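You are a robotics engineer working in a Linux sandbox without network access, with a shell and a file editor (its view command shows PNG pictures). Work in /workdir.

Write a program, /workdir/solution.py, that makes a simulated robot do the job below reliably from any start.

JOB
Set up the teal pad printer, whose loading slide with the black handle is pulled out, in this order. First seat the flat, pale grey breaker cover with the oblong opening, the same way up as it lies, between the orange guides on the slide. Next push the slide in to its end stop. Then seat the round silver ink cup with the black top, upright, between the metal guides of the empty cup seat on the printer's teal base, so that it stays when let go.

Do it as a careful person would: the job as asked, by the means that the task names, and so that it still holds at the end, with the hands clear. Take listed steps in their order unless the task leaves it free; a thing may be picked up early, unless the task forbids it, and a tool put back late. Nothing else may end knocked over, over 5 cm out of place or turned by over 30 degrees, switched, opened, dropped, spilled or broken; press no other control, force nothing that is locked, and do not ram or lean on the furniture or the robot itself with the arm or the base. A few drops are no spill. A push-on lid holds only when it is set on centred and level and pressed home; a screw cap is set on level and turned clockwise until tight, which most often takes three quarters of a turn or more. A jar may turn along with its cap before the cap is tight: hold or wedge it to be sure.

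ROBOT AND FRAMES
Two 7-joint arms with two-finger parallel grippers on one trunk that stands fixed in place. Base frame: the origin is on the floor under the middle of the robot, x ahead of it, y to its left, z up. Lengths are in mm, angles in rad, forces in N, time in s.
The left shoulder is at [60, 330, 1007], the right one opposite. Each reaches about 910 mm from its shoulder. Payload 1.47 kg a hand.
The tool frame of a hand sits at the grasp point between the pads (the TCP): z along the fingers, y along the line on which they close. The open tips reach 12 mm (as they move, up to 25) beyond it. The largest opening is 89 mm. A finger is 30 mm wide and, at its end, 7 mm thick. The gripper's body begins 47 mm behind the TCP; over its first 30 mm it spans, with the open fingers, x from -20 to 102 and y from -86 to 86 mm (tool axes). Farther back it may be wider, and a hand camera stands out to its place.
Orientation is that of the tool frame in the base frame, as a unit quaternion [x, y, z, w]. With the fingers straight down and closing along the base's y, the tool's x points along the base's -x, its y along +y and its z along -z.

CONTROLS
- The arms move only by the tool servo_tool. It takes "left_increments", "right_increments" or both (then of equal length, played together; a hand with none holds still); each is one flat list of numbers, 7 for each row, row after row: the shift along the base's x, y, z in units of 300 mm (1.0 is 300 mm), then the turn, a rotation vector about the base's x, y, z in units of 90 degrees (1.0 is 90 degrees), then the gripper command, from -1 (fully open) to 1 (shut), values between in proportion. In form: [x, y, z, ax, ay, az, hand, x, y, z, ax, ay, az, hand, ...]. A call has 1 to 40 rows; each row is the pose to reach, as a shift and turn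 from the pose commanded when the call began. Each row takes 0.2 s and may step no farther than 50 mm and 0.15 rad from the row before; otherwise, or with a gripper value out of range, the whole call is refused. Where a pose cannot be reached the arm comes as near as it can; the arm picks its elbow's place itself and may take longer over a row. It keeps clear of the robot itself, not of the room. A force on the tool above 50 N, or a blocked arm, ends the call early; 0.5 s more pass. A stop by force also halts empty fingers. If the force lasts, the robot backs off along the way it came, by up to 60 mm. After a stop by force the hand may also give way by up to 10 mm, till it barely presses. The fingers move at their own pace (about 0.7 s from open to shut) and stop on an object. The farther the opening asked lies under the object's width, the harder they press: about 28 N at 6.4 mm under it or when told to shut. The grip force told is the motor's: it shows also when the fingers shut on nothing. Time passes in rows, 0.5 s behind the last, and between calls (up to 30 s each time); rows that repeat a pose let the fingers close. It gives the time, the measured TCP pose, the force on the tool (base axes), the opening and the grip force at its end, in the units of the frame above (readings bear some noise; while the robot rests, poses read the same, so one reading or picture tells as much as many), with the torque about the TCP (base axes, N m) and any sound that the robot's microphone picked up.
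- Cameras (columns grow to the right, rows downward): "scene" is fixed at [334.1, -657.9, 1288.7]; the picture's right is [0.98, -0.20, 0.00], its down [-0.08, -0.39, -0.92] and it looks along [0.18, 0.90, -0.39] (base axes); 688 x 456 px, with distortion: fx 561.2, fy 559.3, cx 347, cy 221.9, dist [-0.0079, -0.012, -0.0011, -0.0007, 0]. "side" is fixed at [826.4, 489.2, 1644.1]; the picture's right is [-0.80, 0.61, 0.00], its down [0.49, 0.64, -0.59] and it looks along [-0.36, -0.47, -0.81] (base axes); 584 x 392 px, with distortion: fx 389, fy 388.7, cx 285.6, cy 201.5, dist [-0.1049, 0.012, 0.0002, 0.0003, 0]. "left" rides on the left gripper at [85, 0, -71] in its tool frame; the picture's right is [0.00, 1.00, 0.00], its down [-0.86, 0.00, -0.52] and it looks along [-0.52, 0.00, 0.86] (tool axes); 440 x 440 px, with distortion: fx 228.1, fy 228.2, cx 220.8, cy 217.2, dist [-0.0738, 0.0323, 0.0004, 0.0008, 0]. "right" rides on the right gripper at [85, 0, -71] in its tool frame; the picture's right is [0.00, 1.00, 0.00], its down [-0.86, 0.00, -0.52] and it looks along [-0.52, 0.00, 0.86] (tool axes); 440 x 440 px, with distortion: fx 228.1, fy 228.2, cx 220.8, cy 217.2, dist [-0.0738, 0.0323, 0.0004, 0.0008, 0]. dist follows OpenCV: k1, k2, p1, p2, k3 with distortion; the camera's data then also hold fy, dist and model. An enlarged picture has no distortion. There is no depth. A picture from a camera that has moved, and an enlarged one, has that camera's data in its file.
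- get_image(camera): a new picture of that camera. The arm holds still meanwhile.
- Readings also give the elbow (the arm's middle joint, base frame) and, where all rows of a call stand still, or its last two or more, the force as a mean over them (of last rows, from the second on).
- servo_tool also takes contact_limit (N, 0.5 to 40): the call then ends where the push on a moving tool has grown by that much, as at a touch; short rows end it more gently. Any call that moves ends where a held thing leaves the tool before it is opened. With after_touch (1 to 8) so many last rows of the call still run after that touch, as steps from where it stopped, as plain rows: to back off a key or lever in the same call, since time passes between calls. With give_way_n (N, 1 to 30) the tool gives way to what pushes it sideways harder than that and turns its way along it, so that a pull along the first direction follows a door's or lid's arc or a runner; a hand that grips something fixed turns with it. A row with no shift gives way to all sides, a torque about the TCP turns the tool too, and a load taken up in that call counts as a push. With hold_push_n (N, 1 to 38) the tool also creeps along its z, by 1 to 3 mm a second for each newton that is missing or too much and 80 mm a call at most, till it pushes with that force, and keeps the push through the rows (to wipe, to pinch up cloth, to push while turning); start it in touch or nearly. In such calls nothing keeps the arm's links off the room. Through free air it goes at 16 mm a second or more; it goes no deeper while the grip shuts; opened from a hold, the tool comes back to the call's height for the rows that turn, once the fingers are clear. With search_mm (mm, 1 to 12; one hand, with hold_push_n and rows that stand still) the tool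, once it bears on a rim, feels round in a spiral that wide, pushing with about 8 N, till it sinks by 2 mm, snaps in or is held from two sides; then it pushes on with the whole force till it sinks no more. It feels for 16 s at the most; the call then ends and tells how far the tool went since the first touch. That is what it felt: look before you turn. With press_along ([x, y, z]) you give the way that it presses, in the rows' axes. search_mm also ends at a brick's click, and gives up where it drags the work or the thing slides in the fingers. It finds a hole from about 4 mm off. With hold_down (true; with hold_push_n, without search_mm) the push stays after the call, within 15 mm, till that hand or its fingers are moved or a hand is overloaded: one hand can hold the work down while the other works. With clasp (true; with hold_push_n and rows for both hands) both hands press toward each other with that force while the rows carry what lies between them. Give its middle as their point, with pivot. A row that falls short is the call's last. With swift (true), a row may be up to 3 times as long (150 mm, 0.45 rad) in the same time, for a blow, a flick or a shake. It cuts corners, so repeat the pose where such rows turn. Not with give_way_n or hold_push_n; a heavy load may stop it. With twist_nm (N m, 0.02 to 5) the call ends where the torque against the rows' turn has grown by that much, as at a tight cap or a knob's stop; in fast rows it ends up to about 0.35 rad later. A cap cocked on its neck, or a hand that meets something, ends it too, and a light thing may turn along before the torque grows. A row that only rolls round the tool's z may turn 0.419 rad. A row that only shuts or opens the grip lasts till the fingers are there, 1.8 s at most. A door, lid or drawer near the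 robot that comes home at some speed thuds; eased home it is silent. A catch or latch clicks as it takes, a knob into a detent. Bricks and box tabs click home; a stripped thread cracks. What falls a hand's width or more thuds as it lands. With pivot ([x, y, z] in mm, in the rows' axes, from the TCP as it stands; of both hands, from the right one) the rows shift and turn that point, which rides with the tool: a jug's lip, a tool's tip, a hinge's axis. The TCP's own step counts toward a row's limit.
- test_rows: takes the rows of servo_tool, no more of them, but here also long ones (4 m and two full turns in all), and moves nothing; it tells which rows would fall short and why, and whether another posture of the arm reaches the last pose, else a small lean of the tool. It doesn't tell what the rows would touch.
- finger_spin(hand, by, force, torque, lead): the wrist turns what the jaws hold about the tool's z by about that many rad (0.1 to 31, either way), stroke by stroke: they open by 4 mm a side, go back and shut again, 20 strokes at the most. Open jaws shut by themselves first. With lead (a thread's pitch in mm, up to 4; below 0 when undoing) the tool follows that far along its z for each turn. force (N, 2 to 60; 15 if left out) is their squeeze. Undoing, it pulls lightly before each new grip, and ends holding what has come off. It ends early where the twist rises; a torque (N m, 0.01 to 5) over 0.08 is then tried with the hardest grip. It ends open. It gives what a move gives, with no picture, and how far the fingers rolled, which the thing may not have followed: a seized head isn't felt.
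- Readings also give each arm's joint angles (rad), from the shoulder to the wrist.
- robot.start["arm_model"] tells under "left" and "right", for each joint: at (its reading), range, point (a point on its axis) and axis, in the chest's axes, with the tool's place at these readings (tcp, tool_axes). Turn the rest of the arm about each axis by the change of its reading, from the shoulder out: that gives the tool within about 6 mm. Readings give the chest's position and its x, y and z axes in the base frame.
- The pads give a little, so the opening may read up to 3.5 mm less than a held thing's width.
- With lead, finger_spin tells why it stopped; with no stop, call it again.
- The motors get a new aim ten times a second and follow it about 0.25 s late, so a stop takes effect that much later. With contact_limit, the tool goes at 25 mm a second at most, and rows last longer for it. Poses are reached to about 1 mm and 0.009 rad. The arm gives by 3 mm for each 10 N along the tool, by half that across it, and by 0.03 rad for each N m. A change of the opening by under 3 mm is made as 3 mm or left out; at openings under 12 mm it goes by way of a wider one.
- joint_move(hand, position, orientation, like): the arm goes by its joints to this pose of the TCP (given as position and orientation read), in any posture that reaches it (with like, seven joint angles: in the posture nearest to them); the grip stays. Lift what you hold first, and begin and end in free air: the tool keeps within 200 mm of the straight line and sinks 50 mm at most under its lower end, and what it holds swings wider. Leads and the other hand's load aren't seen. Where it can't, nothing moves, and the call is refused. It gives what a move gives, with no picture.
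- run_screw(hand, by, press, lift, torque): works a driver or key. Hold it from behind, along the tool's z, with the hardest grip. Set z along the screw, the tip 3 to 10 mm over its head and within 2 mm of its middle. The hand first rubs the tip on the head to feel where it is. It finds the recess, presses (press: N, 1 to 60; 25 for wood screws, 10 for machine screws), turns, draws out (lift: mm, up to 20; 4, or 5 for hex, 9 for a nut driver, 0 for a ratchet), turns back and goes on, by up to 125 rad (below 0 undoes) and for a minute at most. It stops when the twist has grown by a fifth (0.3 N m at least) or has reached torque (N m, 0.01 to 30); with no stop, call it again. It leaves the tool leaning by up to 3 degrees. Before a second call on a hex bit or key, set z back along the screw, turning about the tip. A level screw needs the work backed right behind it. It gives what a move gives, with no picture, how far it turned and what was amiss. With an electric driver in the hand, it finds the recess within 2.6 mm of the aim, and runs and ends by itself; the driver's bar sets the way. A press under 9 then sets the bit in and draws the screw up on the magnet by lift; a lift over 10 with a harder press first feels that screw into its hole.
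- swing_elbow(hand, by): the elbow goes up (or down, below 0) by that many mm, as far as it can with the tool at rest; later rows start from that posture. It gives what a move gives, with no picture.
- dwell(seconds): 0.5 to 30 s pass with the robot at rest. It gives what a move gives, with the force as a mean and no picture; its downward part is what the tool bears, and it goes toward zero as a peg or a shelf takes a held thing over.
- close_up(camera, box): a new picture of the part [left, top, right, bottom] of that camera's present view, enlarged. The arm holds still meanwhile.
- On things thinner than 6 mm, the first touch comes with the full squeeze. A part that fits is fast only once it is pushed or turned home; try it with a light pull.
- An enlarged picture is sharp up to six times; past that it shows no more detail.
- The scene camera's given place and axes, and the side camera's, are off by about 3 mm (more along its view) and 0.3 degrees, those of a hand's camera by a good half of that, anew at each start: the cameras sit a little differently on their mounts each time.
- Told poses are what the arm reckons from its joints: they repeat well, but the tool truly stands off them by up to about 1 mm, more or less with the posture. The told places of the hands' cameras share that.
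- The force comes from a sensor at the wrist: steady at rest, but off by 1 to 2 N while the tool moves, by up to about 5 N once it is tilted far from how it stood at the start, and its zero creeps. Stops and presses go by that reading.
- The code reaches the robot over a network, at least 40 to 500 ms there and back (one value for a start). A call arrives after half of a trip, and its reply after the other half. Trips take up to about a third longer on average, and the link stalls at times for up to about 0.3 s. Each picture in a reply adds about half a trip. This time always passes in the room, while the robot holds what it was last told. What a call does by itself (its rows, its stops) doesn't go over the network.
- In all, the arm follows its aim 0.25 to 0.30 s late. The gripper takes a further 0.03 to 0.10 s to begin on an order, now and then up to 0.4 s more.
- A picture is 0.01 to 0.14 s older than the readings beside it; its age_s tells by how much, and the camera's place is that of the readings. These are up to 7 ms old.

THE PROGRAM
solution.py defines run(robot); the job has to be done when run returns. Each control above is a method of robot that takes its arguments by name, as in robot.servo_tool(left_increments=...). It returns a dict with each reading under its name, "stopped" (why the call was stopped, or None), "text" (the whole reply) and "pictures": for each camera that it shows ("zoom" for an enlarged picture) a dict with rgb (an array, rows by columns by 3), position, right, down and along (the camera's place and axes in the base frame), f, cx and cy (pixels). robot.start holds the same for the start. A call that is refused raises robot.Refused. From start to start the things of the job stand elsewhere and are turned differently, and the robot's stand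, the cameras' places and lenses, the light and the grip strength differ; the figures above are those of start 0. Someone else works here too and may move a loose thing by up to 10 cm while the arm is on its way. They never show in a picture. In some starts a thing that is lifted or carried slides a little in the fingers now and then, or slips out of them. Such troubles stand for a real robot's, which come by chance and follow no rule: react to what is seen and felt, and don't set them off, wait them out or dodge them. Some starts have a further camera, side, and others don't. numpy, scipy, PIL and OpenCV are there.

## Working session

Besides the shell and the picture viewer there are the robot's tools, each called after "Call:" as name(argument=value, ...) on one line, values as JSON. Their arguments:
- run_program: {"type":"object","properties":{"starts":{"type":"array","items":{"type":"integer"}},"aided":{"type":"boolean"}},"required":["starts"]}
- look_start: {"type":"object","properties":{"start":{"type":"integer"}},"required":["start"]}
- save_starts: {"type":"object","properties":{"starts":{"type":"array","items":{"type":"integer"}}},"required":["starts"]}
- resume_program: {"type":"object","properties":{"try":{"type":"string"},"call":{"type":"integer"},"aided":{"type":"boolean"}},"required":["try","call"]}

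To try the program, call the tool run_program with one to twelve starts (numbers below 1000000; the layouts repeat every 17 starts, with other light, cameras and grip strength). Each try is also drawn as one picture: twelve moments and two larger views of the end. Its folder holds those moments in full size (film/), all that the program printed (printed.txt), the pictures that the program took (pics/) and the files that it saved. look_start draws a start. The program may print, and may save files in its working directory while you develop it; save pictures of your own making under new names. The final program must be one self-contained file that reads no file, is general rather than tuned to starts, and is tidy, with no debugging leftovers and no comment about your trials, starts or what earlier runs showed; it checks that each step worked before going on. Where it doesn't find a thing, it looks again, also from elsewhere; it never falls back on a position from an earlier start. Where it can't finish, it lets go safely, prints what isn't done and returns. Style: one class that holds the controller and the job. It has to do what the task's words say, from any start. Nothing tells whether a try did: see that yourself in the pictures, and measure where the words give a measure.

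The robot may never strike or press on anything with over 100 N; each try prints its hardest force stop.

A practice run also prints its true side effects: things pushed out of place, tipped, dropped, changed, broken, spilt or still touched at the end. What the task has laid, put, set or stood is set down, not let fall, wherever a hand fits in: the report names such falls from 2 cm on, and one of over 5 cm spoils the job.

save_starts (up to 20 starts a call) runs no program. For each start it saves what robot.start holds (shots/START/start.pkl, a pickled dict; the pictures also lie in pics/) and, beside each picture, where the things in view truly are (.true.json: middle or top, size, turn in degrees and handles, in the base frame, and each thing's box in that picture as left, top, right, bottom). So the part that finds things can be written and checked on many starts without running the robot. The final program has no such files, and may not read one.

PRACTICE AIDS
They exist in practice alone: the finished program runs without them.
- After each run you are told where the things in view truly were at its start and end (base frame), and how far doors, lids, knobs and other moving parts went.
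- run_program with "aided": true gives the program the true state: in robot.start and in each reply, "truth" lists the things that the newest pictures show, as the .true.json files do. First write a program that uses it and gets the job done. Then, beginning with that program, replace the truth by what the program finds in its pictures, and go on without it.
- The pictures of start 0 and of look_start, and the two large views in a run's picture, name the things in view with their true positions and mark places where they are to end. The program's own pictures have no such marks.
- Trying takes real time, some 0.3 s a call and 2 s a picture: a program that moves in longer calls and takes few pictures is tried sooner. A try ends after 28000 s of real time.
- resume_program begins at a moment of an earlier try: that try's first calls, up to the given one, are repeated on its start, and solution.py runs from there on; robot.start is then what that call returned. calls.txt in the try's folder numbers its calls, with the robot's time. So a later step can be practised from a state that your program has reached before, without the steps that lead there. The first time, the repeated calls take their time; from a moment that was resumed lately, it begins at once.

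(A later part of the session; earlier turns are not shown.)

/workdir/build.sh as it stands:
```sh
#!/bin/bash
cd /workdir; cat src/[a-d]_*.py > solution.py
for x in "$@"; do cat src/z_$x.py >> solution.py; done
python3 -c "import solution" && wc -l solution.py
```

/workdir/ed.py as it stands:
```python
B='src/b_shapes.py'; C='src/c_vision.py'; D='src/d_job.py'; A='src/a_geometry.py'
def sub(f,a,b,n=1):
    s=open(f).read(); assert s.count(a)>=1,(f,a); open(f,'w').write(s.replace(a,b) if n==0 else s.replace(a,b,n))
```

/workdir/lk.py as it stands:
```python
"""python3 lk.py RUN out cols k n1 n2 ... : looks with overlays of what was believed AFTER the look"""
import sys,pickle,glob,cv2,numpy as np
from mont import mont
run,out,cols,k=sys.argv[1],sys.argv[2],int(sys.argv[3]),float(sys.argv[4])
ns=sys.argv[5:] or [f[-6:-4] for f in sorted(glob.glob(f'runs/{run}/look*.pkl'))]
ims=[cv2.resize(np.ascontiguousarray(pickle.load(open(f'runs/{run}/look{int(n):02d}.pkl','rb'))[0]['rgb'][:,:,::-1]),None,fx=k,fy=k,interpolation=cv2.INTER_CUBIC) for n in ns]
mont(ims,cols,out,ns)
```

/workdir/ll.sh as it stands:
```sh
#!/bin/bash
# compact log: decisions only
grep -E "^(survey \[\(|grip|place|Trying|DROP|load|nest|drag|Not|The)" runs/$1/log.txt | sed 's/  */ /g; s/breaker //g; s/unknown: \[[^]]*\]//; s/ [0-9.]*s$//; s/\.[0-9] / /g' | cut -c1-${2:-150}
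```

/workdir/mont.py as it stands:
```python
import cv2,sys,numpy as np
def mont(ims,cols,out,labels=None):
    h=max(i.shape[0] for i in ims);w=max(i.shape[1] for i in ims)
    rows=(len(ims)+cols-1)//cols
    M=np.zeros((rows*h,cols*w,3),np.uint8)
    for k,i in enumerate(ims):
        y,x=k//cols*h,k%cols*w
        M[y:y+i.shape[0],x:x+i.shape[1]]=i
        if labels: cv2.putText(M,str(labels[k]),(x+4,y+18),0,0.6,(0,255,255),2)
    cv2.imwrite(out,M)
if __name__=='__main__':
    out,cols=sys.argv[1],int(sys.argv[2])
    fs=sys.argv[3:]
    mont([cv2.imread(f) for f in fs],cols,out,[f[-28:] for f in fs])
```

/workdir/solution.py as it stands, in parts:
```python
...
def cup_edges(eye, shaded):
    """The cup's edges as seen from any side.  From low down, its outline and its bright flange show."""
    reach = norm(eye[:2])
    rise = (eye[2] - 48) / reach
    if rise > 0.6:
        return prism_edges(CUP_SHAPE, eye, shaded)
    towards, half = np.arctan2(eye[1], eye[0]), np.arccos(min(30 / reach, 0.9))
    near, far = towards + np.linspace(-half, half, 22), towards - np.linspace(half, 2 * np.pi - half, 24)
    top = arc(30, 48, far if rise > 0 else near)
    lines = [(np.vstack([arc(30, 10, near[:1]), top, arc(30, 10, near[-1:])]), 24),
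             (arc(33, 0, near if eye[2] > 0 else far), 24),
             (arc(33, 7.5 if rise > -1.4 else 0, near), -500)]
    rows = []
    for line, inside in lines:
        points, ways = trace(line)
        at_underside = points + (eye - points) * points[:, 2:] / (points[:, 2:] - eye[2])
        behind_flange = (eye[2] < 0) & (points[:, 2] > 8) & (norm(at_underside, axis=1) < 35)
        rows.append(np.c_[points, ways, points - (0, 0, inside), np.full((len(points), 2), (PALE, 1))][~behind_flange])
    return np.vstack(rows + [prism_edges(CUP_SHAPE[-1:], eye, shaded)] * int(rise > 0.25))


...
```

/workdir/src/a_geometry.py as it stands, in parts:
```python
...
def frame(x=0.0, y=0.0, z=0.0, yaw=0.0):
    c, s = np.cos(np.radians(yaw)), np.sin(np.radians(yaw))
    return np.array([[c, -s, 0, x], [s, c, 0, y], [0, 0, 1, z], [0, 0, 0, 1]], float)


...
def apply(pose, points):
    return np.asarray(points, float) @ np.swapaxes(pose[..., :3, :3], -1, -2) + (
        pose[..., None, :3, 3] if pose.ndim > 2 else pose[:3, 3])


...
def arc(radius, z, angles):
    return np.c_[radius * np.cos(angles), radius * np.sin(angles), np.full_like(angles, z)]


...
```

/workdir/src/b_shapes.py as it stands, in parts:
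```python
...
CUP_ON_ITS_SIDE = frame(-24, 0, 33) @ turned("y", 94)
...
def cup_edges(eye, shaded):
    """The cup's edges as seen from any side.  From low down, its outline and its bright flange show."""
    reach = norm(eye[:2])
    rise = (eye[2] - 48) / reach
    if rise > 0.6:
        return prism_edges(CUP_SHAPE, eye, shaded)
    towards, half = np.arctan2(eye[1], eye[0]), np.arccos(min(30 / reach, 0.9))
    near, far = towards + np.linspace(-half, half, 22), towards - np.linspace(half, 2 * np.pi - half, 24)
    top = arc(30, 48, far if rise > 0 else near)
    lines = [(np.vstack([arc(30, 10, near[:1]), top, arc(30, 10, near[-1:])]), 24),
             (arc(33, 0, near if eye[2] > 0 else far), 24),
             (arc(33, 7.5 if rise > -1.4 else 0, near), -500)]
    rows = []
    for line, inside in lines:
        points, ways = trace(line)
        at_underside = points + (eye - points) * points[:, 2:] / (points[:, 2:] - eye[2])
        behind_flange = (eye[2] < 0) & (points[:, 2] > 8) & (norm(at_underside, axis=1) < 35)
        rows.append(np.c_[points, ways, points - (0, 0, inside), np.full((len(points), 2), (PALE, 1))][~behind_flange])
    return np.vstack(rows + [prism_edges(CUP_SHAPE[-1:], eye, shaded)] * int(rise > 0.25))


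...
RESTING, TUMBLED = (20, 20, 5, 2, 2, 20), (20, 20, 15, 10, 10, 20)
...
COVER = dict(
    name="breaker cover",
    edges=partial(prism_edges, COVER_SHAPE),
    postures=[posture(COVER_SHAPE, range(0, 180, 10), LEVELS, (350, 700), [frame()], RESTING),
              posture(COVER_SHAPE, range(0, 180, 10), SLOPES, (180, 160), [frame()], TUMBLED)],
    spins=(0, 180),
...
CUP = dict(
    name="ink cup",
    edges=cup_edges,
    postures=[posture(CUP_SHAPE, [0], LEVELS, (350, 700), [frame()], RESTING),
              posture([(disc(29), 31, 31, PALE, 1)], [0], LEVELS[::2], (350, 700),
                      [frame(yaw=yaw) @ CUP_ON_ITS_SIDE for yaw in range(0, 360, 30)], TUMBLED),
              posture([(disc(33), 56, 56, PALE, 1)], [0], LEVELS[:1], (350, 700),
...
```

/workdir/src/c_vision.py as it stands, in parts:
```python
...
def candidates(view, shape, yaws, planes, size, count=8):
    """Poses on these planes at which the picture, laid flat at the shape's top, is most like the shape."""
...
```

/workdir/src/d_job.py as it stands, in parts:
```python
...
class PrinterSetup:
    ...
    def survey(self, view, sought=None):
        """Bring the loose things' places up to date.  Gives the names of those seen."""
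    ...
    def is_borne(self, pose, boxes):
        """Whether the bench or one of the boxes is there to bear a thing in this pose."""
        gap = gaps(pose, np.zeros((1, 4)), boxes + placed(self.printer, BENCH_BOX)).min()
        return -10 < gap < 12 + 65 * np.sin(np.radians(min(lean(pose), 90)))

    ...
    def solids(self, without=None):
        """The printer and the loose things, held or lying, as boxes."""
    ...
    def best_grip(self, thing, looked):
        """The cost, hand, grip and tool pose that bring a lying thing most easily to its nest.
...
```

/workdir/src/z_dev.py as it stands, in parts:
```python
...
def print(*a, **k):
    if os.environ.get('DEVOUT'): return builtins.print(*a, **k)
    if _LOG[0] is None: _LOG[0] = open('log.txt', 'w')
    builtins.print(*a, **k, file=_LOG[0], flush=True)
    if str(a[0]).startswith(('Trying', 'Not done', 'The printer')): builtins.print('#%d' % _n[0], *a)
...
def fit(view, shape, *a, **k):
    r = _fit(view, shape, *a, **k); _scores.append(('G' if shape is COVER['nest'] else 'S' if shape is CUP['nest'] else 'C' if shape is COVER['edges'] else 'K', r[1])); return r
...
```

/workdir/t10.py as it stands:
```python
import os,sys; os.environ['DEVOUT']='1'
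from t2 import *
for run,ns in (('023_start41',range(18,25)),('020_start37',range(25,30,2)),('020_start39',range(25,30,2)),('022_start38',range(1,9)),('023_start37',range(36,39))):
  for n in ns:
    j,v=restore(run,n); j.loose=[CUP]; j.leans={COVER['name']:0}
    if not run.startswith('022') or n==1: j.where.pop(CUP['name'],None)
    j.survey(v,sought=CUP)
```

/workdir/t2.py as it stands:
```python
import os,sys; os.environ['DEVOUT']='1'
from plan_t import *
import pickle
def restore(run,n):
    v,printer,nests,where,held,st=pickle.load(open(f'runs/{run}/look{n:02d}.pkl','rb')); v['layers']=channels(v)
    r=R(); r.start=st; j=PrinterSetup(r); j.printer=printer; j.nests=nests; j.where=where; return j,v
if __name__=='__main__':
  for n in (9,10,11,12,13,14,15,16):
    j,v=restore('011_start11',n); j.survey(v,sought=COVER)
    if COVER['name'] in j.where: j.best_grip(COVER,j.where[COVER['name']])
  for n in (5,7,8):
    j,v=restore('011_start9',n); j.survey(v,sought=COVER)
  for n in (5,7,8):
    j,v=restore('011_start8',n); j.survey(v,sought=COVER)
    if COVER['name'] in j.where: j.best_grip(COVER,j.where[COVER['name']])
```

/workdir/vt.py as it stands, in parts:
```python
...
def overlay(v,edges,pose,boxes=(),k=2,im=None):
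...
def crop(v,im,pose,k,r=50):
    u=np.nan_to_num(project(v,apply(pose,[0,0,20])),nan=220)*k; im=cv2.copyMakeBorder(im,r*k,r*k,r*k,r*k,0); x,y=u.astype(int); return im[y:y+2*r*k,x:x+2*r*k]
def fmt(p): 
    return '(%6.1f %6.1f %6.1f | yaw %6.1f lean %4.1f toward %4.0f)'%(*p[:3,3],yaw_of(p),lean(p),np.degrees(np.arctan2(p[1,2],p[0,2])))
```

```bash
cd /workdir && python3 lk.py 025_start46 v/a.png 4 0.9 1 3 5 7 && cat src/z_resume.py mkres.py && ./ll.sh 023_start46 170 | tail -30 | head -16
```

```text
def _restore(s):
    s.printer = np.array([[1.0, 0.00195, -0.0, 640.395], [-0.00195, 1.0, -1e-05, 46.02939], [0.0, 1e-05, 1.0, 874.70687], [0.0, 0.0, 0.0, 1.0]])
    s.nests = {k: np.array(p) for k, p in {'breaker cover': [[1.0, 0.00251, -1e-05, 769.99097], [-0.00251, 1.0, 1e-05, 45.98637], [1e-05, -1e-05, 1.0, 875.85685], [0.0, 0.0, 0.0, 1.0]], 'ink cup': [[1.0, 0.00195, -0.0, 780.79719], [-0.00195, 1.0, -1e-05, 251.75555], [0.0, 1e-05, 1.0, 868.70948], [0.0, 0.0, 0.0, 1.0]]}.items()}
    s.where = {k: np.array(p) for k, p in {'breaker cover': [[-1.0, -0.00308, 0.0, 773.43465], [0.00308, -1.0, 0.0, 45.94686], [0.0, 0.0, 1.0, 875.40056], [0.0, 0.0, 0.0, 1.0]]}.items()}
    s.leans = {k: lean(p) for k, p in s.where.items()}
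    s.opening = {h: min(OPEN, round(s.state[h + '_grip_width'] + 0.4)) for h in HANDS}
    s.robot_start = None
    if 3 >= 3: s.loose = [CUP]
_P.find_printer = _restore
if 3 >= 2: _P.seat_cover = lambda s: None
if 3 >= 3: _P.push_slide = lambda s: None
"""python3 mkres.py RUN look step : dev hook that restores what was known at that look and begins at that step"""
import sys,pickle,numpy as np
run,n,step=sys.argv[1],int(sys.argv[2]),int(sys.argv[3])
v,printer,nests,where,held,st=pickle.load(open(f'runs/{run}/look{n:02d}.pkl','rb'))
d=lambda x:{k:np.round(p,5).tolist() for k,p in x.items()}
open('src/z_resume.py','w').write(f'''

def _restore(s):
    s.printer = np.array({np.round(printer,5).tolist()})
    s.nests = {{k: np.array(p) for k, p in {d(nests)}.items()}}
    s.where = {{k: np.array(p) for k, p in {d(where)}.items()}}
    s.leans = {{k: lean(p) for k, p in s.where.items()}}
    s.opening = {{h: min(OPEN, round(s.state[h + '_grip_width'] + 0.4)) for h in HANDS}}
    s.robot_start = None
    if {step} >= 3: s.loose = [CUP]
_P.find_printer = _restore
if {step} >= 2: _P.seat_cover = lambda s: None
if {step} >= 3: _P.push_slide = lambda s: None
''')
grip 9 left ( 0 0 38 | f -0 t 30.0) ( 490 163 855 | f -0 t 30.0)
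survey [('ink cup', '( 491 162 818 | -0.1)', 0.2)]  K[97]
grip 1 left ( 0 0 38 | f -0 t 30.0) ( 491 162 856 | f -0 t 30.0)
survey [('ink cup', '( 490 162 818 | -0.1)', 0.2)]  K[83]
place ( 780 251 868 | -0.1) True
DROP ink cup [ 53. 191. 22.]
Trying to seat the ink cup: practice drop of ink cup
survey [('ink cup', '( 700 230 839 | 146 lean 88 to 177)', 88.6)]  K[31 | 80 72 66 65 56 51]
Trying to seat the ink cup: no hand fits round the ink cup
survey [('ink cup', '( 700 230 839 | 147 lean 88 to 177)', 88.6)]  K[32 | 80 75 66 63 56 51]
Trying to seat the ink cup: no hand fits round the ink cup
survey [('ink cup', '( 700 229 839 | 146 lean 88 to 176)', 88.6)]  K[29 | 75 75 66 60 59 59]
Trying to seat the ink cup: no hand fits round the ink cup
survey [('ink cup', '( 700 229 839 | 146 lean 88 to 177)', 88.6)]  K[32 | 78 74 66 58 56 55]
Trying to seat the ink cup: no hand fits round the ink cup
survey [('ink cup', '( 700 229 839 | 146 lean 88 to 177)', 88.6)]  K[37 | 78 74 67 60 59 56]
```

View /workdir/v/a.png

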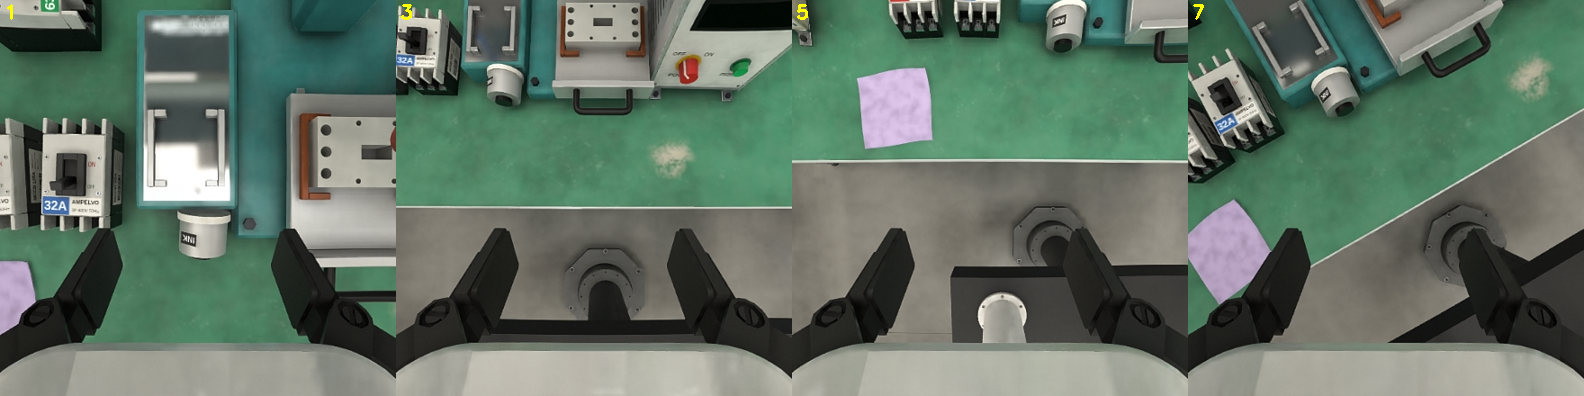

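```bash
cd /workdir && cat > t12.py <<'EOF'
import os,sys; os.environ['DEVOUT']='1'
import vt
from t2 import *
from mont import mont
ims=[]
for n in (1,3,5,7):
    j,v=restore('025_start46',n); j.leans={}; j.loose=[CUP]
    boxes=j.solids(without=CUP)
    g=frame(682,230,820,180)@CUP_ON_ITS_SIDE
    pose,score=fit(v,CUP['edges'],g,TUMBLED,boxes,share=.45)
    print(n,vt.fmt(g),vt.fmt(pose),score,j.is_borne(pose,boxes), apply(inv(pose),v['position']).round())
    how=CUP['postures'][1]
    print('  cands',[np.round(c[:3,3]).tolist() for c in candidates(v,how['shape'],how['yaws'],j.printer@how['planes'],how['size'])])
    ims.append(vt.crop(v,vt.overlay(v,CUP['edges'],pose,boxes,k=4),pose,4))
mont(ims,4,'v/a.png')
EOF
python3 t12.py
```

```text
1 ( 706.0  230.0  853.0 | yaw   -0.0 lean 94.0 toward  180) ( 700.4  229.2  839.7 | yaw -178.0 lean 89.0 toward  176) 0.6296296296296297 True [-269.   -9.  -26.]
  cands [[673.0, 231.0, 819.0], [748.0, 263.0, 877.0], [606.0, 476.0, 819.0], [698.0, 91.0, 819.0], [683.0, 233.0, 877.0], [703.0, 116.0, 877.0], [486.0, 469.0, 819.0], [634.0, 421.0, 877.0]]
3 ( 706.0  230.0  853.0 | yaw   -0.0 lean 94.0 toward  180) ( 707.0  230.5  853.6 | yaw   -2.6 lean 94.6 toward  176) 0.9012345679012346 True [-382.  186.  217.]
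  cands [[661.0, 211.0, 877.0], [528.0, -59.0, 877.0], [703.0, 241.0, 819.0], [543.0, -81.0, 819.0], [775.0, -294.0, 819.0], [734.0, 386.0, 819.0], [720.0, -232.0, 877.0], [290.0, -41.0, 877.0]]
5 ( 706.0  230.0  853.0 | yaw   -0.0 lean 94.0 toward  180) ( 706.4  229.7  852.0 | yaw   -1.9 lean 94.8 toward  177) 0.910958904109589 True [-400. -117.  253.]
  cands [[656.0, 249.0, 877.0], [701.0, 226.0, 819.0], [653.0, 131.0, 877.0], [695.0, 93.0, 819.0], [651.0, 101.0, 877.0], [693.0, 48.0, 819.0], [496.0, 536.0, 877.0], [504.0, 571.0, 819.0]]
7 ( 706.0  230.0  853.0 | yaw   -0.0 lean 94.0 toward  180) ( 707.2  229.9  853.3 | yaw   -2.2 lean 95.5 toward  177) 0.9156626506024097 True [-349.   -1.  172.]
  cands [[663.0, 233.0, 877.0], [701.0, 231.0, 819.0], [540.0, -11.0, 877.0], [548.0, -66.0, 819.0], [382.0, 662.0, 819.0], [401.0, 584.0, 877.0], [734.0, 371.0, 819.0], [758.0, 278.0, 819.0]]
```

View /workdir/v/a.png

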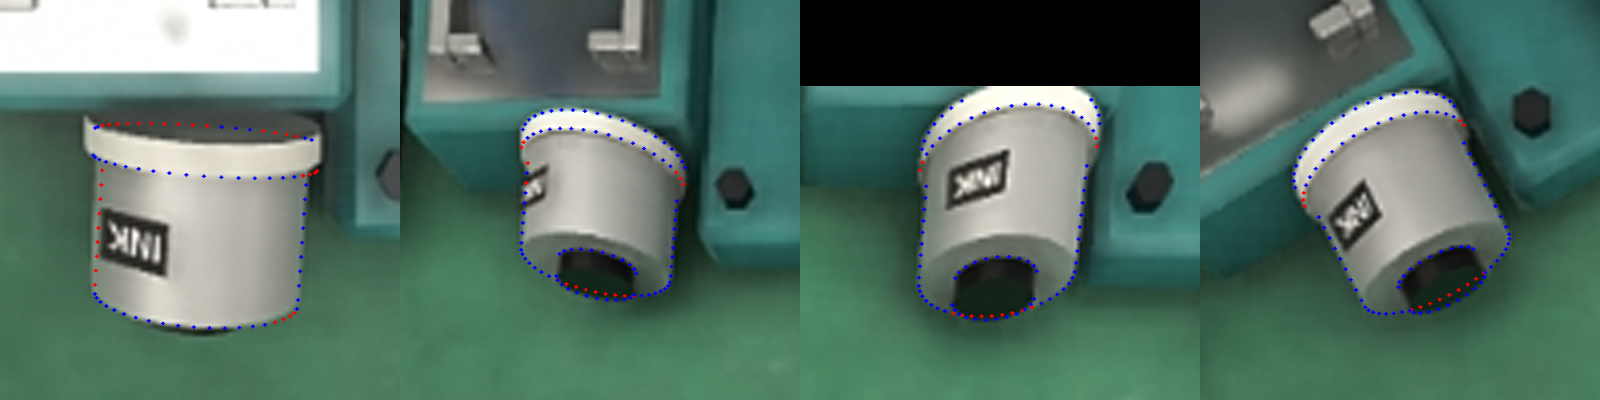

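```bash
cd /workdir && python3 t10.py 2>&1 | sed 's/  */ /g' | cut -c1-150 > /tmp/before.txt
python3 - <<'EOF'
from ed import *
sub(B,'''                      [frame(yaw=yaw) @ CUP_ON_ITS_SIDE for yaw in range(0, 360, 30)], TUMBLED),''',
'''                      [frame(yaw=yaw) @ frame(x) @ CUP_ON_ITS_SIDE for yaw in range(0, 360, 30) for x in (0, 16)],
                      TUMBLED),''')
sub(B,'''    lines = [(np.vstack([arc(30, 10, near[:1]), top, arc(30, 10, near[-1:])]), 24),
             (arc(33, 0, near if eye[2] > 0 else far), 24),
''','''    lines = [(np.vstack([arc(30, 10, near[:1]), top, arc(30, 10, near[-1:])]), 24),
             (arc(33, 0, near if rise > -0.6 else far), 24),
''')
EOF
./build.sh dev resume && ./build.sh dev && python3 t10.py 2>&1 | sed 's/  */ /g' | cut -c1-150 > /tmp/after.txt; paste -d'\n' /tmp/before.txt /tmp/after.txt | sed 's/unknown: \[[^]]*\]//; s/survey //'
cat > t13.py <<'EOF'
import os,sys; os.environ['DEVOUT']='1'
from t2 import *
for n in (1,3,5,7):
    j,v=restore('025_start46',n); j.leans={COVER['name']:0}; j.loose=[CUP]
    j.survey(v,sought=CUP)
    if CUP['name'] in j.where:
        try: j.best_grip(CUP,False)
        except Exception as e: print('EXC',e)
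EOF
python3 t13.py
```

```text
1175 solution.py
1162 solution.py
[('ink cup', '( 585.5 195.5 878.7 | 176.1 lean 151.2 to 41)', 151.2)]  K[24 | 95 95 95 95 95 61] 2.1s
[('ink cup', '( 585.5 195.5 878.7 | 176.1 lean 151.2 to 41)', 151.2)]  K[24 | 95 95 95 95 95 61] 3.1s
[]  K[11 | 50 48 46 42 42 41] 1.9s
[]  K[11 | 53 48 46 45 43 42] 2.7s
[('ink cup', '( 582.1 194.9 881.7 | -170.4 lean 150.7 to 23)', 150.7)]  K[16 | 100 100 81 63 52 49] 1.9s
[('ink cup', '( 582.1 194.9 881.7 | -170.4 lean 150.7 to 23)', 150.7)]  K[16 | 100 100 81 63 54 52] 2.6s
[]  K[10 | 53 52 45 43 40 38] 1.9s
[]  K[10 | 52 45 43 42 42 40] 2.7s
[('ink cup', '( 584.6 196.2 879.0 | -138.0 lean 150.6 to 38)', 150.6)]  K[14 | 98 98 97 97 65 52] 2.2s
[('ink cup', '( 584.6 196.2 879.0 | -138.0 lean 150.6 to 38)', 150.6)]  K[14 | 98 98 97 97 65 61] 3.0s
[('ink cup', '( 589.2 195.4 871.8 | -88.3 lean 106.2 to 93)', 106.2)]  K[8 | 85 46 44 43 43 39] 1.0s
[('ink cup', '( 588.7 194.5 872.8 | -74.7 lean 106.1 to 93)', 106.1)]  K[8 | 85 85 85 81 51 48] 1.8s
[]  K[11 | 69 47 47 43 40 40] 1.7s
[]  K[11 | 69 47 47 47 45 40] 2.6s
[('ink cup', '( 608.2 266.6 871.6 | 179.8 lean 179.4 to 157)', 179.4)]  K[15 | 94 94 94 92 64 56] 1.5s
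[('ink cup', '( 608.2 266.6 871.6 | 179.8 lean 179.4 to 157)', 179.4)]  K[15 | 94 94 94 92 64 61] 2.1s
[('ink cup', '( 606.1 263.6 874.6 | 179.7 lean 174.3 to 50)', 174.3)]  K[22 | 95 95 95 90 89 87] 1.6s
[('ink cup', '( 606.1 263.6 874.6 | 179.7 lean 174.3 to 50)', 174.3)]  K[22 | 95 95 95 93 90 89] 2.6s
[('ink cup', '( 604.5 268.6 876.1 | 179.9 lean 176.1 to -29)', 176.1)]  K[18 | 95 95 95 94 94 66] 2.0s
[('ink cup', '( 604.5 268.6 876.1 | 179.9 lean 176.1 to -29)', 176.1)]  K[18 | 95 95 95 94 94 66] 2.9s
[('ink cup', '( 614.4 248.8 874.0 | -179.8 lean 179.3 to -151)', 179.3)]  K[15 | 89 89 89 89 89 88] 1.9s
[('ink cup', '( 614.4 248.8 874.0 | -179.8 lean 179.3 to -151)', 179.3)]  K[15 | 89 89 89 89 89 88] 2.9s
[('ink cup', '( 613.9 248.9 874.1 | 137.1 lean 178.5 to 39)', 178.5)]  K[22 | 88 87 86 84 84 50] 1.7s
[('ink cup', '( 616.6 252.9 871.9 | 46.4 lean 175.1 to -123)', 175.1)]  K[22 | 88 88 87 86 84 84] 2.7s
[('ink cup', '( 610.3 252.3 879.2 | 49.9 lean 176.2 to -31)', 176.2)]  K[20 | 100 97 97 95 88 54] 2.0s
[('ink cup', '( 610.3 252.3 879.2 | 49.9 lean 176.2 to -31)', 176.2)]  K[20 | 100 97 97 95 88 65] 2.9s
[('ink cup', '( 645.8 293.7 875.5 | 134.0 lean 179.3 to -148)', 179.3)]  K[17 | 95 94 94 92 67 59] 2.1s
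[('ink cup', '( 645.8 293.7 875.5 | 134.0 lean 179.3 to -148)', 179.3)]  K[17 | 95 94 94 92 62 62] 3.0s
[('ink cup', '( 643.9 293.3 874.8 | -178.9 lean 176.0 to 12)', 176.0)]  K[94] 0.0s
[('ink cup', '( 643.9 293.3 874.8 | -178.9 lean 176.0 to 12)', 176.0)]  K[94] 0.0s
[('ink cup', '( 647.3 294.3 874.3 | 179.9 lean 179.7 to -58)', 179.7)]  K[100] 0.0s
[('ink cup', '( 647.3 294.3 874.3 | 179.9 lean 179.7 to -58)', 179.7)]  K[100] 0.0s
[('ink cup', '( 580.8 306.7 863.7 | 90.3 lean 94.8 to -90)', 94.8)]  K[22 | 97 50 39 37 35 34] 1.2s
[('ink cup', '( 580.8 306.7 863.7 | 90.3 lean 94.8 to -90)', 94.8)]  K[22 | 97 97 50 45 40 39] 1.9s
[('ink cup', '( 580.2 305.2 857.5 | -153.3 lean 97.9 to -90)', 97.9)]  K[94] 0.0s
[('ink cup', '( 580.2 305.2 857.5 | -153.3 lean 97.9 to -90)', 97.9)]  K[94] 0.0s
[('ink cup', '( 575.6 308.5 855.1 | -161.6 lean 95.2 to -90)', 95.2)]  K[82] 0.0s
[('ink cup', '( 575.6 308.5 855.1 | -161.6 lean 95.2 to -90)', 95.2)]  K[82] 0.0s
[('ink cup', '( 575.5 308.6 855.2 | -163.7 lean 94.6 to -90)', 94.6)]  K[92] 0.0s
[('ink cup', '( 575.5 308.6 855.2 | -163.7 lean 94.6 to -90)', 94.6)]  K[92] 0.0s
[('ink cup', '( 577.2 278.9 828.8 | -0.1)', 0.9)]  K[97 14 20 10 13 21 18 0] 0.2s
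[('ink cup', '( 577.2 278.9 828.8 | -0.1)', 0.9)]  K[97 14 20 10 13 21 18 0] 0.2s
[('ink cup', '( 532.8 260.6 852.4 | -90.0 lean 97.4 to 90)', 97.4)]  K[22 | 92 41 40 39 39 38] 1.4s
[('ink cup', '( 533.0 260.4 852.4 | -101.1 lean 97.4 to 90)', 97.4)]  K[22 | 93 93 92 92 41 40] 2.6s
[]  K[21 | 47 42 41 40 39 35] 1.7s
[('ink cup', '( 532.7 254.4 850.5 | -90.1 lean 95.1 to 90)', 95.1)]  K[21 | 89 47 40 40 39 38] 1.9s
[('ink cup', '( 532.7 255.2 851.2 | -90.0 lean 95.0 to 90)', 95.0)]  K[16 | 81 65 53 51 43 33] 1.1s
[('ink cup', '( 532.7 255.2 851.2 | -90.0 lean 95.0 to 90)', 95.0)]  K[16 | 81 80 79 65 54 51] 1.8s
survey [('ink cup', '( 707.7  230.4  857.6 |   -2.0 lean 97.0 to 177)', 97.0)] unknown: []  K[31 | 98 96 93 66 51 51] 2.1s
grip 239 left (  10.0    0.0   52.0 | f   0.0 t 30.0) ( 655.1  235.7  860.9 | f  -4.9 t 68.0) 5.6s
survey [('ink cup', '( 707.1  230.6  853.4 |   -2.6 lean 94.6 to 176)', 94.6)] unknown: []  K[17 | 90 88 54 45 43 42] 2.1s
grip 230 left (  10.0    0.0   52.0 | f   0.0 t 30.0) ( 654.8  236.5  858.8 | f  -4.8 t 65.7) 5.4s
survey [('ink cup', '( 706.4  229.4  851.6 |  -10.7 lean 94.7 to 177)', 94.7)] unknown: []  K[24 | 92 91 90 58 54 52] 2.0s
grip 264 left (  10.0    0.0   52.0 | f   0.0 t 30.0) ( 654.0  234.7  856.9 | f  -4.1 t 65.8) 5.3s
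survey [('ink cup', '( 707.2  229.9  853.3 |   -2.2 lean 95.5 to 177)', 95.5)] unknown: []  K[31 | 91 90 90 90 45 44] 2.1s
grip 246 left (  10.0    0.0   52.0 | f   0.0 t 30.0) ( 654.8  235.5  857.9 | f  -4.7 t 66.5) 5.3s
```

```bash
cd /workdir && ./build.sh dev resume && grep -n "DROP" -A12 runs/023_start46/log.txt | tail -14 | sed 's/  */ /g' | cut -c1-120; head -3 runs/025_start46/calls.txt; grep -n -m3 "" runs/025_start46/printed.txt; ./ll.sh 024_start41 170 | head -30
```

```text
1175 solution.py
--
159:DROP ink cup [ 53. 191. 22.]
160- #95 244.0s l n5 ( 693.4 236.7 935.1 | f -0.2 t 29.7) err 0.1 0.011 w88.9 F [0.0, 0.5, -0.2] J [0.2, 0.3, -0.1, 1.9,
161- #96 245.9s l n6 ( 693.3 237.1 1004.2 | f -0.2 t 29.9) err 1.0 0.005 w88.9 F [-0.2, 0.7, -0.2] J [0.2, 0.2, -0.1, 1.
162-Trying to seat the ink cup: practice drop of ink cup
163- #97 look 21 left
164-survey [('ink cup', '( 700.4 230.4 839.5 | 146.4 lean 88.6 to 177)', 88.6)] unknown: [] K[31 | 80 72 66 65 56 51] 1.
165-Trying to seat the ink cup: no hand fits round the ink cup
166- #98 look 22 left
167-survey [('ink cup', '( 700.3 230.0 839.2 | 147.0 lean 88.6 to 177)', 88.6)] unknown: [] K[32 | 80 75 66 63 56 51] 1.
168-Trying to seat the ink cup: no hand fits round the ink cup
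169- #99 look 23 left
170-survey [('ink cup', '( 700.2 229.7 839.2 | 146.1 lean 88.6 to 176)', 88.6)] unknown: [] K[29 | 75 75 66 60 59 59] 1.
171-Trying to seat the ink cup: no hand fits round the ink cup
1 4.9 s servo_tool
2 7.8 s servo_tool
3 12.7 s servo_tool
1:#13 Trying to seat the ink cup: the ink cup is nowhere to be seen
2:#25 Trying to seat the ink cup: the ink cup is nowhere to be seen
3:#37 Trying to seat the ink cup: the ink cup is nowhere to be seen
survey [('ink cup', '( 585 195 878 | -163 lean 150 to 41)', 150.9)]  K[24 | 95 95 95 95 93 49]
grip 243 left ( 10 0 27 | f 0 t124.0) ( 599 212 859 | f-118 t 30.9)
survey [('ink cup', '( 588 200 878 | -137 lean 150 to 40)', 150.3)]  K[17 | 91 91 90 70 66 65]
grip 230 left ( 10 0 27 | f 0 t124.0) ( 602 216 859 | f-124 t 28.6)
survey [('ink cup', '( 588 199 878 | -136 lean 150 to 41)', 150.4)]  K[95]
grip 230 left ( 10 0 27 | f 0 t124.0) ( 603 216 859 | f-124 t 28.7)
Trying to seat the ink cup: the ink cup is not between the fingers
survey [('ink cup', '( 588 199 878 | -136 lean 150 to 40)', 150.4)]  K[26 | 97 95 72 66 62 48]
grip 240 left ( 10 0 27 | f 0 t124.0) ( 603 215 859 | f-124 t 28.7)
survey [('ink cup', '( 588 199 878 | -137 lean 150 to 40)', 150.4)]  K[98]
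grip 240 left ( 10 0 27 | f 0 t124.0) ( 603 215 859 | f-124 t 28.7)
Trying to seat the ink cup: the ink cup is not between the fingers
survey [('ink cup', '( 588 199 877 | -136 lean 150 to 41)', 150.4)]  K[26 | 95 95 62 62 56 53]
grip 271 left ( 10 0 27 | f 0 t124.0) ( 603 215 859 | f-124 t 28.7)
survey [('ink cup', '( 588 199 878 | -137 lean 150 to 40)', 150.3)]  K[94]
grip 271 left ( 10 0 27 | f 0 t124.0) ( 603 215 859 | f-124 t 28.6)
Trying to seat the ink cup: the ink cup is not between the fingers
survey [('ink cup', '( 588 199 878 | -137 lean 150 to 40)', 150.4)]  K[27 | 95 63 62 62 54 43]
grip 272 left ( 7 0 27 | f 0 t115.0) ( 601 213 858 | f-124 t 37.3)
survey [('ink cup', '( 588 199 877 | -136 lean 150 to 41)', 150.4)]  K[100]
grip 275 left ( 7 0 27 | f 0 t115.0) ( 601 213 857 | f-124 t 37.4)
survey [('ink cup', '( 588 199 877 | -136 lean 150 to 41)', 150.2)]  K[100]
place ( 527 209 854 | -165 lean 94 to 90) False
load ( 525 210 866 | -164 lean 94 to 90) in tool [28. 0 -5. ] K[100 | 100 100 100 97 97 63]
place ( 527 209 854 | -165 lean 94 to 90) False
survey [('ink cup', '( 526 210 859 | -152 lean 98 to 90)', 98.1)]  K[97]
grip 116 left ( 6 0 38 | f 0 t 30.0) ( 525 248 860 | f -89 t 68.1)
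survey [('ink cup', '( 525 213 853 | -157 lean 96 to 90)', 96.4)]  K[82]
grip 111 left ( 6 0 38 | f 0 t 30.0) ( 525 251 855 | f -90 t 66.4)
survey [('ink cup', '( 525 210 852 | -153 lean 97 to 90)', 97.9)]  K[69 - 20 12 - - 9 5 7]
```

Call:
resume_program(try="023_start46", call=96)

```text
start 46: the program ran to its end; ended at 374 s after 45 calls; force stops 0; side effects: none; picture: runs/027_start46/film.png
truly, at the start (base frame, mm): blank breaker cover middle [582.0, -264.0, 830.0], turned -66.0 degrees; pad printer fixture top [640.0, 44.0, 876.0], turned -90.0 degrees; pad printer loading slide middle [605.0, 44.0, 872.0], slid to 130.0 (shut 0.0, open 130.0); ink cup middle [491.0, 161.0, 848.0], turned 149.0 degrees; ink cup seat top [780.0, 250.0, 870.0], turned -90.0 degrees; code reader power switch middle [675.0, -970.0, 905.0], turned to 0.0 degrees (shut 0.0, open 90.0); pad printer printing pad middle [770.0, 80.0, 1000.0], slid to -0.0 (shut 0.0, open 70.0); marking bench right drawer middle [589.0, -820.0, 721.0], slid to 0.0 (shut 0.0, open 336.0)
truly, at the end (base frame, mm): blank breaker cover middle [773.0, 45.0, 886.0], turned 180.0 degrees; pad printer fixture top [770.0, 44.0, 876.0], turned -90.0 degrees; pad printer loading slide middle [735.0, 44.0, 872.0], slid to -0.0 (shut 0.0, open 130.0); ink cup middle [781.0, 251.0, 898.0], turned 125.0 degrees; ink cup seat top [780.0, 250.0, 870.0], turned -90.0 degrees; lens cloth middle [554.0, 548.0, 821.0], its own corners [[476.0, 611.0, 824.0], [491.0, 474.0, 821.0], [628.0, 486.0, 824.0], [613.0, 623.0, 821.0]], 100% lying open; pad printer print button middle [681.0, -184.0, 905.0], slid to -0.0 (shut 0.0, open 2.0); thirty-two amp unmarked breaker handle middle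 [741.0, 380.0, 893.0], turned to -18.0 degrees (shut -18.0, open 18.0)
truly, parts that move: pad printer loading slide slides from 0 (shut) to 130 (open) mm: 130 at the start, -0 to 130 on the way, -0 at the end; code reader power switch turns from 0 (shut) to 90 (open) degrees: 0 at the start, 0 to 0 on the way, 0 at the end; pad printer printing pad slides from 0 (shut) to 70 (open) mm: -0 at the start, -0 to -0 on the way, -0 at the end; marking bench right drawer slides from 0 (shut) to 336 (open) mm: 0 at the start, 0 to 0 on the way, 0 at the end; thirty-two amp unmarked breaker handle turns from -18 (shut) to 18 (open) degrees: -18 at the start, -18 to -18 on the way, -18 at the end; hundred twenty-five amp unmarked breaker handle turns from -18 (shut) to 18 (open) degrees: -18 at the start, -18 to -18 on the way, -18 at the end; pad printer power switch turns from 0 (shut) to 90 (open) degrees: 0 at the start, 0 to 0 on the way, 0 at the end; sixty-three amp breaker handle turns from -18 (shut) to 18 (open) degrees: -18 at the start, -18 to -18 on the way, -18 at the end
#13 Trying to seat the ink cup: the ink cup slipped out of the fingers
#27 Trying to seat the ink cup: the ink cup slipped out of the fingers
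#45 The printer is set up.
```

```bash
cd /workdir && grep -B4 "not between" runs/024_start41/log.txt | sed 's/  */ /g; s/ J \[[^]]*\]//' | cut -c1-150 | head -12
```

```text
 #10 223.5s l n19 ( 602.8 215.8 859.0 | f-123.9 t 28.6) err 0.5 0.006 4 w81.6 F [-0.4, -0.5, -0.2] e1154 
 #11 look 5 left
survey [] unknown: ['ink cup'] K[52 45 1 19 0 0 0 0 -] 0.2s
 #12 226.1s l n8 ( 613.7 247.7 920.9 | f-123.9 t 28.6) err 0.5 0.003 w81.6 F [-0.5, -0.7, -0.4] e1168 
Trying to seat the ink cup: the ink cup is not between the fingers
--
 #16 244.3s l n19 ( 603.4 215.8 859.6 | f-124.4 t 28.7) err 0.3 0.003 4 w81.6 F [-0.5, -0.5, -0.1] e1153 
 #17 look 8 left
survey [] unknown: ['ink cup'] K[52 46 1 12 12 0 0 - 9] 0.2s
 #18 247.1s l n9 ( 614.2 247.7 921.7 | f-124.4 t 28.6) err 0.7 0.002 w81.6 F [-0.3, -0.5, -0.3] e1170 
Trying to seat the ink cup: the ink cup is not between the fingers
--
```

```bash
cd /workdir && ./ll.sh 027_start46 150 | head -40; grep -B3 "slipped" runs/027_start46/log.txt | sed 's/  */ /g; s/ J \[[^]]*\]//' | cut -c1-170
cat > t12.py <<'EOF'
import os,sys; os.environ['DEVOUT']='1'
import vt
from t2 import *
from mont import mont
ims=[]
for n in (4,5,8):
    j,v=restore('024_start41',n); j.leans={}; j.loose=[CUP]
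    boxes=j.solids(without=CUP); g=j.where[CUP['name']]
    pose,score=fit(v,CUP['edges'],g,RESTING,boxes)
    print(n,vt.fmt(g),vt.fmt(pose),score,apply(inv(pose),v['position']).round())
    ims.append(vt.overlay(v,CUP['edges'],pose,boxes,k=1.2))
mont(ims,3,'v/a.png')
EOF
python3 t12.py
```

```text
survey [('ink cup', '( 705 230 851 | -2 lean 94 to 177)', 94.5)]  K[32 | 96 95 92 67 58 53]
grip 244 left ( 10 0 52 | f 0 t 30.0) ( 653 235 857 | f -4 t 65.6)
survey [('ink cup', '( 706 229 852 | -1 lean 94 to 177)', 94.6)]  K[94]
grip 244 left ( 10 0 52 | f 0 t 30.0) ( 654 234 857 | f -4 t 65.7)
survey [('ink cup', '( 706 229 853 | -2 lean 95 to 177)', 95.2)]  K[83]
place ( 530 236 818 | 179.9) False
Trying to seat the ink cup: the ink cup slipped out of the fingers
survey [('ink cup', '( 689 229 852 | 4 lean 94 to -174)', 94.9)]  K[13 | 93 93 91 61 57 56]
grip 172 left ( 10 0 52 | f 0 t 30.0) ( 636 223 857 | f 6 t 64.9)
survey [('ink cup', '( 689 229 852 | 4 lean 94 to -174)', 94.9)]  K[93]
grip 164 left ( 10 0 52 | f 0 t 30.0) ( 637 223 858 | f 6 t 64.9)
survey [('ink cup', '( 688 229 852 | 4 lean 95 to -174)', 95.1)]  K[74 27 12 12 24 18 30 17 20]
place ( 530 236 818 | -165.1) False
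Trying to seat the ink cup: the ink cup slipped out of the fingers
survey [('ink cup', '( 573 248 819 | -0.1)', 0.1)]  K[100 26 31 13 22 10 14 21]
grip 4 left ( 0 0 38 | f -0 t 30.0) ( 573 248 857 | f 14 t 30.0)
survey [('ink cup', '( 573 248 818 | -0.1)', 0.1)]  K[100]
grip 1 left ( 0 0 38 | f -0 t 30.0) ( 573 248 856 | f 14 t 30.0)
survey [('ink cup', '( 573 248 818 | -0.1)', 0.2)]  K[100]
place ( 780 251 868 | -0.1) True
load ( 780 252 892 | -0 lean 0 to -23) in tool [-19 -1 32.9] K[89 | 89 89 89 88 81 81]
nest True ( 780 251 868 | -0.2) S[88 88]
place ( 780 251 868 | -0.2) True
survey [('ink cup', '( 780 252 868 | 0.1)', 0.2)]  K[88]
nest True ( 780 251 869 | -0.1) S[91 91]
The printer is set up.
 #11 282.9s l n4 ( 647.4 235.4 906.8 | f 1.0 t 50.0) err 0.1 0.000 w0.0 F [-2.1, 0.6, 5.5] e1273 
 #12 284.2s l n6 ( 647.4 236.2 937.9 | f 1.2 t 49.6) err 38.9 0.007 w0.0 F [-0.2, 0.6, -0.1] e1284 stopped in row 3 (left hand): the held thing left the tool; the command
 #13 286.1s l n3 ( 647.2 235.7 937.7 | f 1.2 t 49.5) err 0.6 0.002 w88.5 F [-0.2, 0.4, -0.2] e1284 
Trying to seat the ink cup: the ink cup slipped out of the fingers
--
 #25 328.9s l n4 ( 539.2 237.8 887.0 | f 14.8 t 29.9) err 0.2 0.003 w0.0 F [-2.0, 0.6, 2.7] e1187 
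 #26 329.9s l n6 ( 539.0 238.1 918.4 | f 14.8 t 29.8) err 38.6 0.002 w0.0 F [-0.1, 0.0, 0.5] e1196 stopped in row 3 (left hand): the held thing left the tool; the command
 #27 332.0s l n3 ( 539.1 238.2 918.3 | f 14.8 t 29.9) err 0.2 0.002 w88.5 F [0.0, -0.1, 0.3] e1196 
Trying to seat the ink cup: the ink cup slipped out of the fingers
4 ( 588.3  200.0  878.0 | yaw -137.0 lean 150.3 toward   40) ( 588.7  199.6  878.1 | yaw -136.7 lean 150.4 toward   41) 0.9565217391304348 [ -75.   21. -122.]
5 ( 588.7  199.6  878.1 | yaw -136.7 lean 150.4 toward   41) ( 588.8  199.4  878.5 | yaw -135.7 lean 150.3 toward   42) 0.5227272727272727 [-20.   6. -82.]
8 ( 588.7  199.5  878.1 | yaw -137.0 lean 150.4 toward   40) ( 588.6  199.5  878.7 | yaw -136.3 lean 150.4 toward   41) 0.5227272727272727 [-21.   6. -83.]
```

View /workdir/v/a.png

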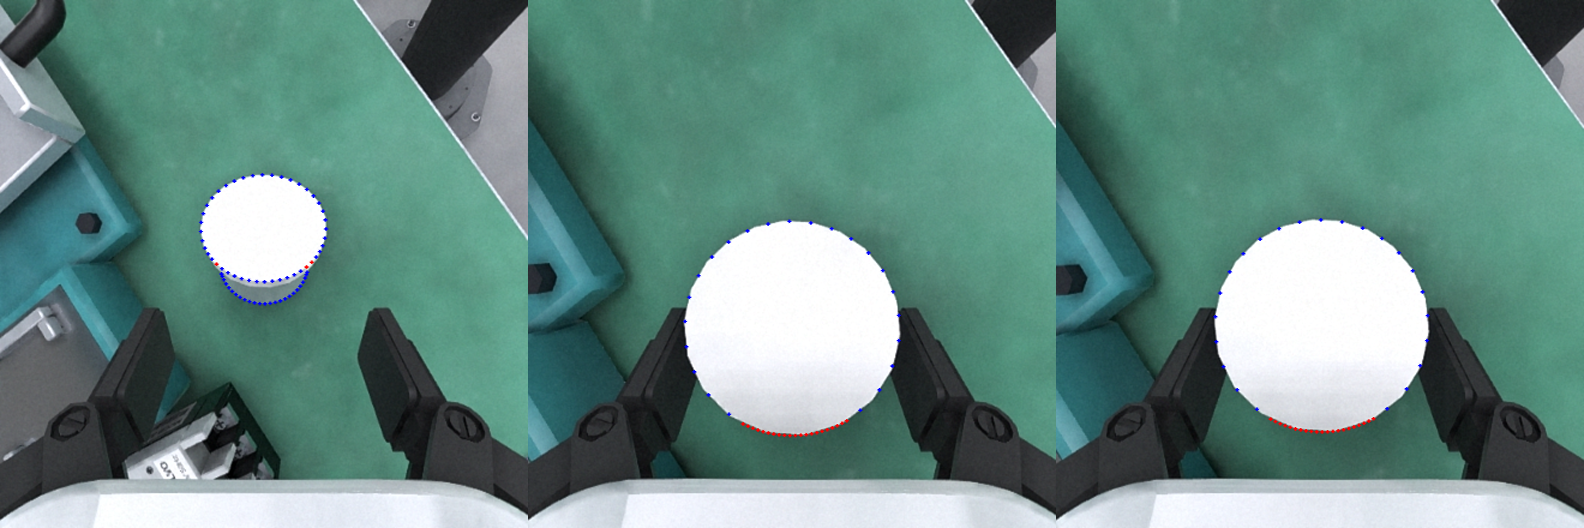

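```bash
cd /workdir && python3 - <<'EOF'
from ed import *
sub(B,'''             (arc(33, 7.5 if rise > -1.4 else 0, near), -500)]''','''             (arc(33, 7.5, near), -500) if rise > -1.4 else (arc(33, 0, near), 0)]''')
EOF
./build.sh dev && python3 t12.py && python3 t10.py 2>&1 | sed 's/  */ /g; s/unknown: \[[^]]*\]//; s/survey //' | cut -c1-120 | head -16; ./build.sh; awk 'length>120{print FILENAME":"FNR": "length}' src/[a-d]_*.py; python3 -m pyflakes solution.py 2>&1 | head; python3 - <<'EOF'
import ast,re,collections
src=open('/workdir/solution.py').read()
t=ast.parse(src)
names=[]
for n in ast.walk(t):
    if isinstance(n,(ast.FunctionDef,ast.ClassDef)): names.append(n.name)
    if isinstance(n,(ast.Import,ast.ImportFrom)): names+= [a.asname or a.name for a in n.names]
for n in t.body:
    if isinstance(n,ast.Assign):
        names+=[x.id for tg in n.targets for x in ast.walk(tg) if isinstance(x,ast.Name)]
for n in names:
    c=len(re.findall(r'\b'+n+r'\b',src))
    if c<2: print('unused',n)
EOF
```

```text
1162 solution.py
4 ( 588.3  200.0  878.0 | yaw -137.0 lean 150.3 toward   40) ( 588.7  199.6  878.1 | yaw -136.7 lean 150.4 toward   41) 0.9565217391304348 [ -75.   21. -122.]
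5 ( 588.7  199.6  878.1 | yaw -136.7 lean 150.4 toward   41) ( 588.7  199.3  878.2 | yaw -136.4 lean 150.0 toward   41) 1.0 [-21.   5. -82.]
8 ( 588.7  199.5  878.1 | yaw -137.0 lean 150.4 toward   40) ( 588.5  199.4  878.4 | yaw -136.6 lean 150.1 toward   41) 1.0 [-22.   5. -83.]
[('ink cup', '( 585.5 195.5 878.7 | 176.1 lean 151.2 to 41)', 151.2)]  K[24 | 95 95 95 95 95 61] 3.0s
[]  K[11 | 53 48 46 45 43 42] 2.6s
[('ink cup', '( 582.1 194.9 881.7 | -170.4 lean 150.7 to 23)', 150.7)]  K[16 | 100 100 100 81 63 54] 2.5s
[]  K[10 | 52 45 43 42 42 40] 2.5s
[('ink cup', '( 584.6 196.2 879.0 | -138.0 lean 150.6 to 38)', 150.6)]  K[14 | 98 98 97 97 65 61] 2.9s
[('ink cup', '( 588.7 194.5 872.8 | -74.7 lean 106.1 to 93)', 106.1)]  K[8 | 85 85 85 81 51 48] 1.7s
[]  K[11 | 69 47 47 47 45 40] 2.5s
[('ink cup', '( 608.2 266.6 871.6 | 179.8 lean 179.4 to 157)', 179.4)]  K[15 | 94 94 94 92 64 61] 2.0s
[('ink cup', '( 606.1 263.6 874.6 | 179.7 lean 174.3 to 50)', 174.3)]  K[22 | 95 95 95 93 90 89] 2.3s
[('ink cup', '( 604.5 268.6 876.1 | 179.9 lean 176.1 to -29)', 176.1)]  K[18 | 95 95 95 94 94 66] 2.6s
[('ink cup', '( 614.4 248.8 874.0 | -179.8 lean 179.3 to -151)', 179.3)]  K[15 | 89 89 89 89 89 88] 2.7s
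[('ink cup', '( 616.6 252.9 871.9 | 46.4 lean 175.1 to -123)', 175.1)]  K[22 | 88 88 87 86 84 84] 2.5s
[('ink cup', '( 610.3 252.3 879.2 | 49.9 lean 176.2 to -31)', 176.2)]  K[20 | 100 97 97 95 88 65] 2.9s
[('ink cup', '( 645.8 293.7 875.5 | 134.0 lean 179.3 to -148)', 179.3)]  K[17 | 95 94 94 92 63 62] 2.9s
[('ink cup', '( 643.9 293.3 874.8 | -178.9 lean 176.0 to 12)', 176.0)]  K[94] 0.0s
[('ink cup', '( 647.3 294.3 874.3 | 179.9 lean 179.7 to -58)', 179.7)]  K[100] 0.0s
1105 solution.py
src/b_shapes.py:182: 123
src/d_job.py:543: 121
python3.13: No module named pyflakes
unused __init__
```

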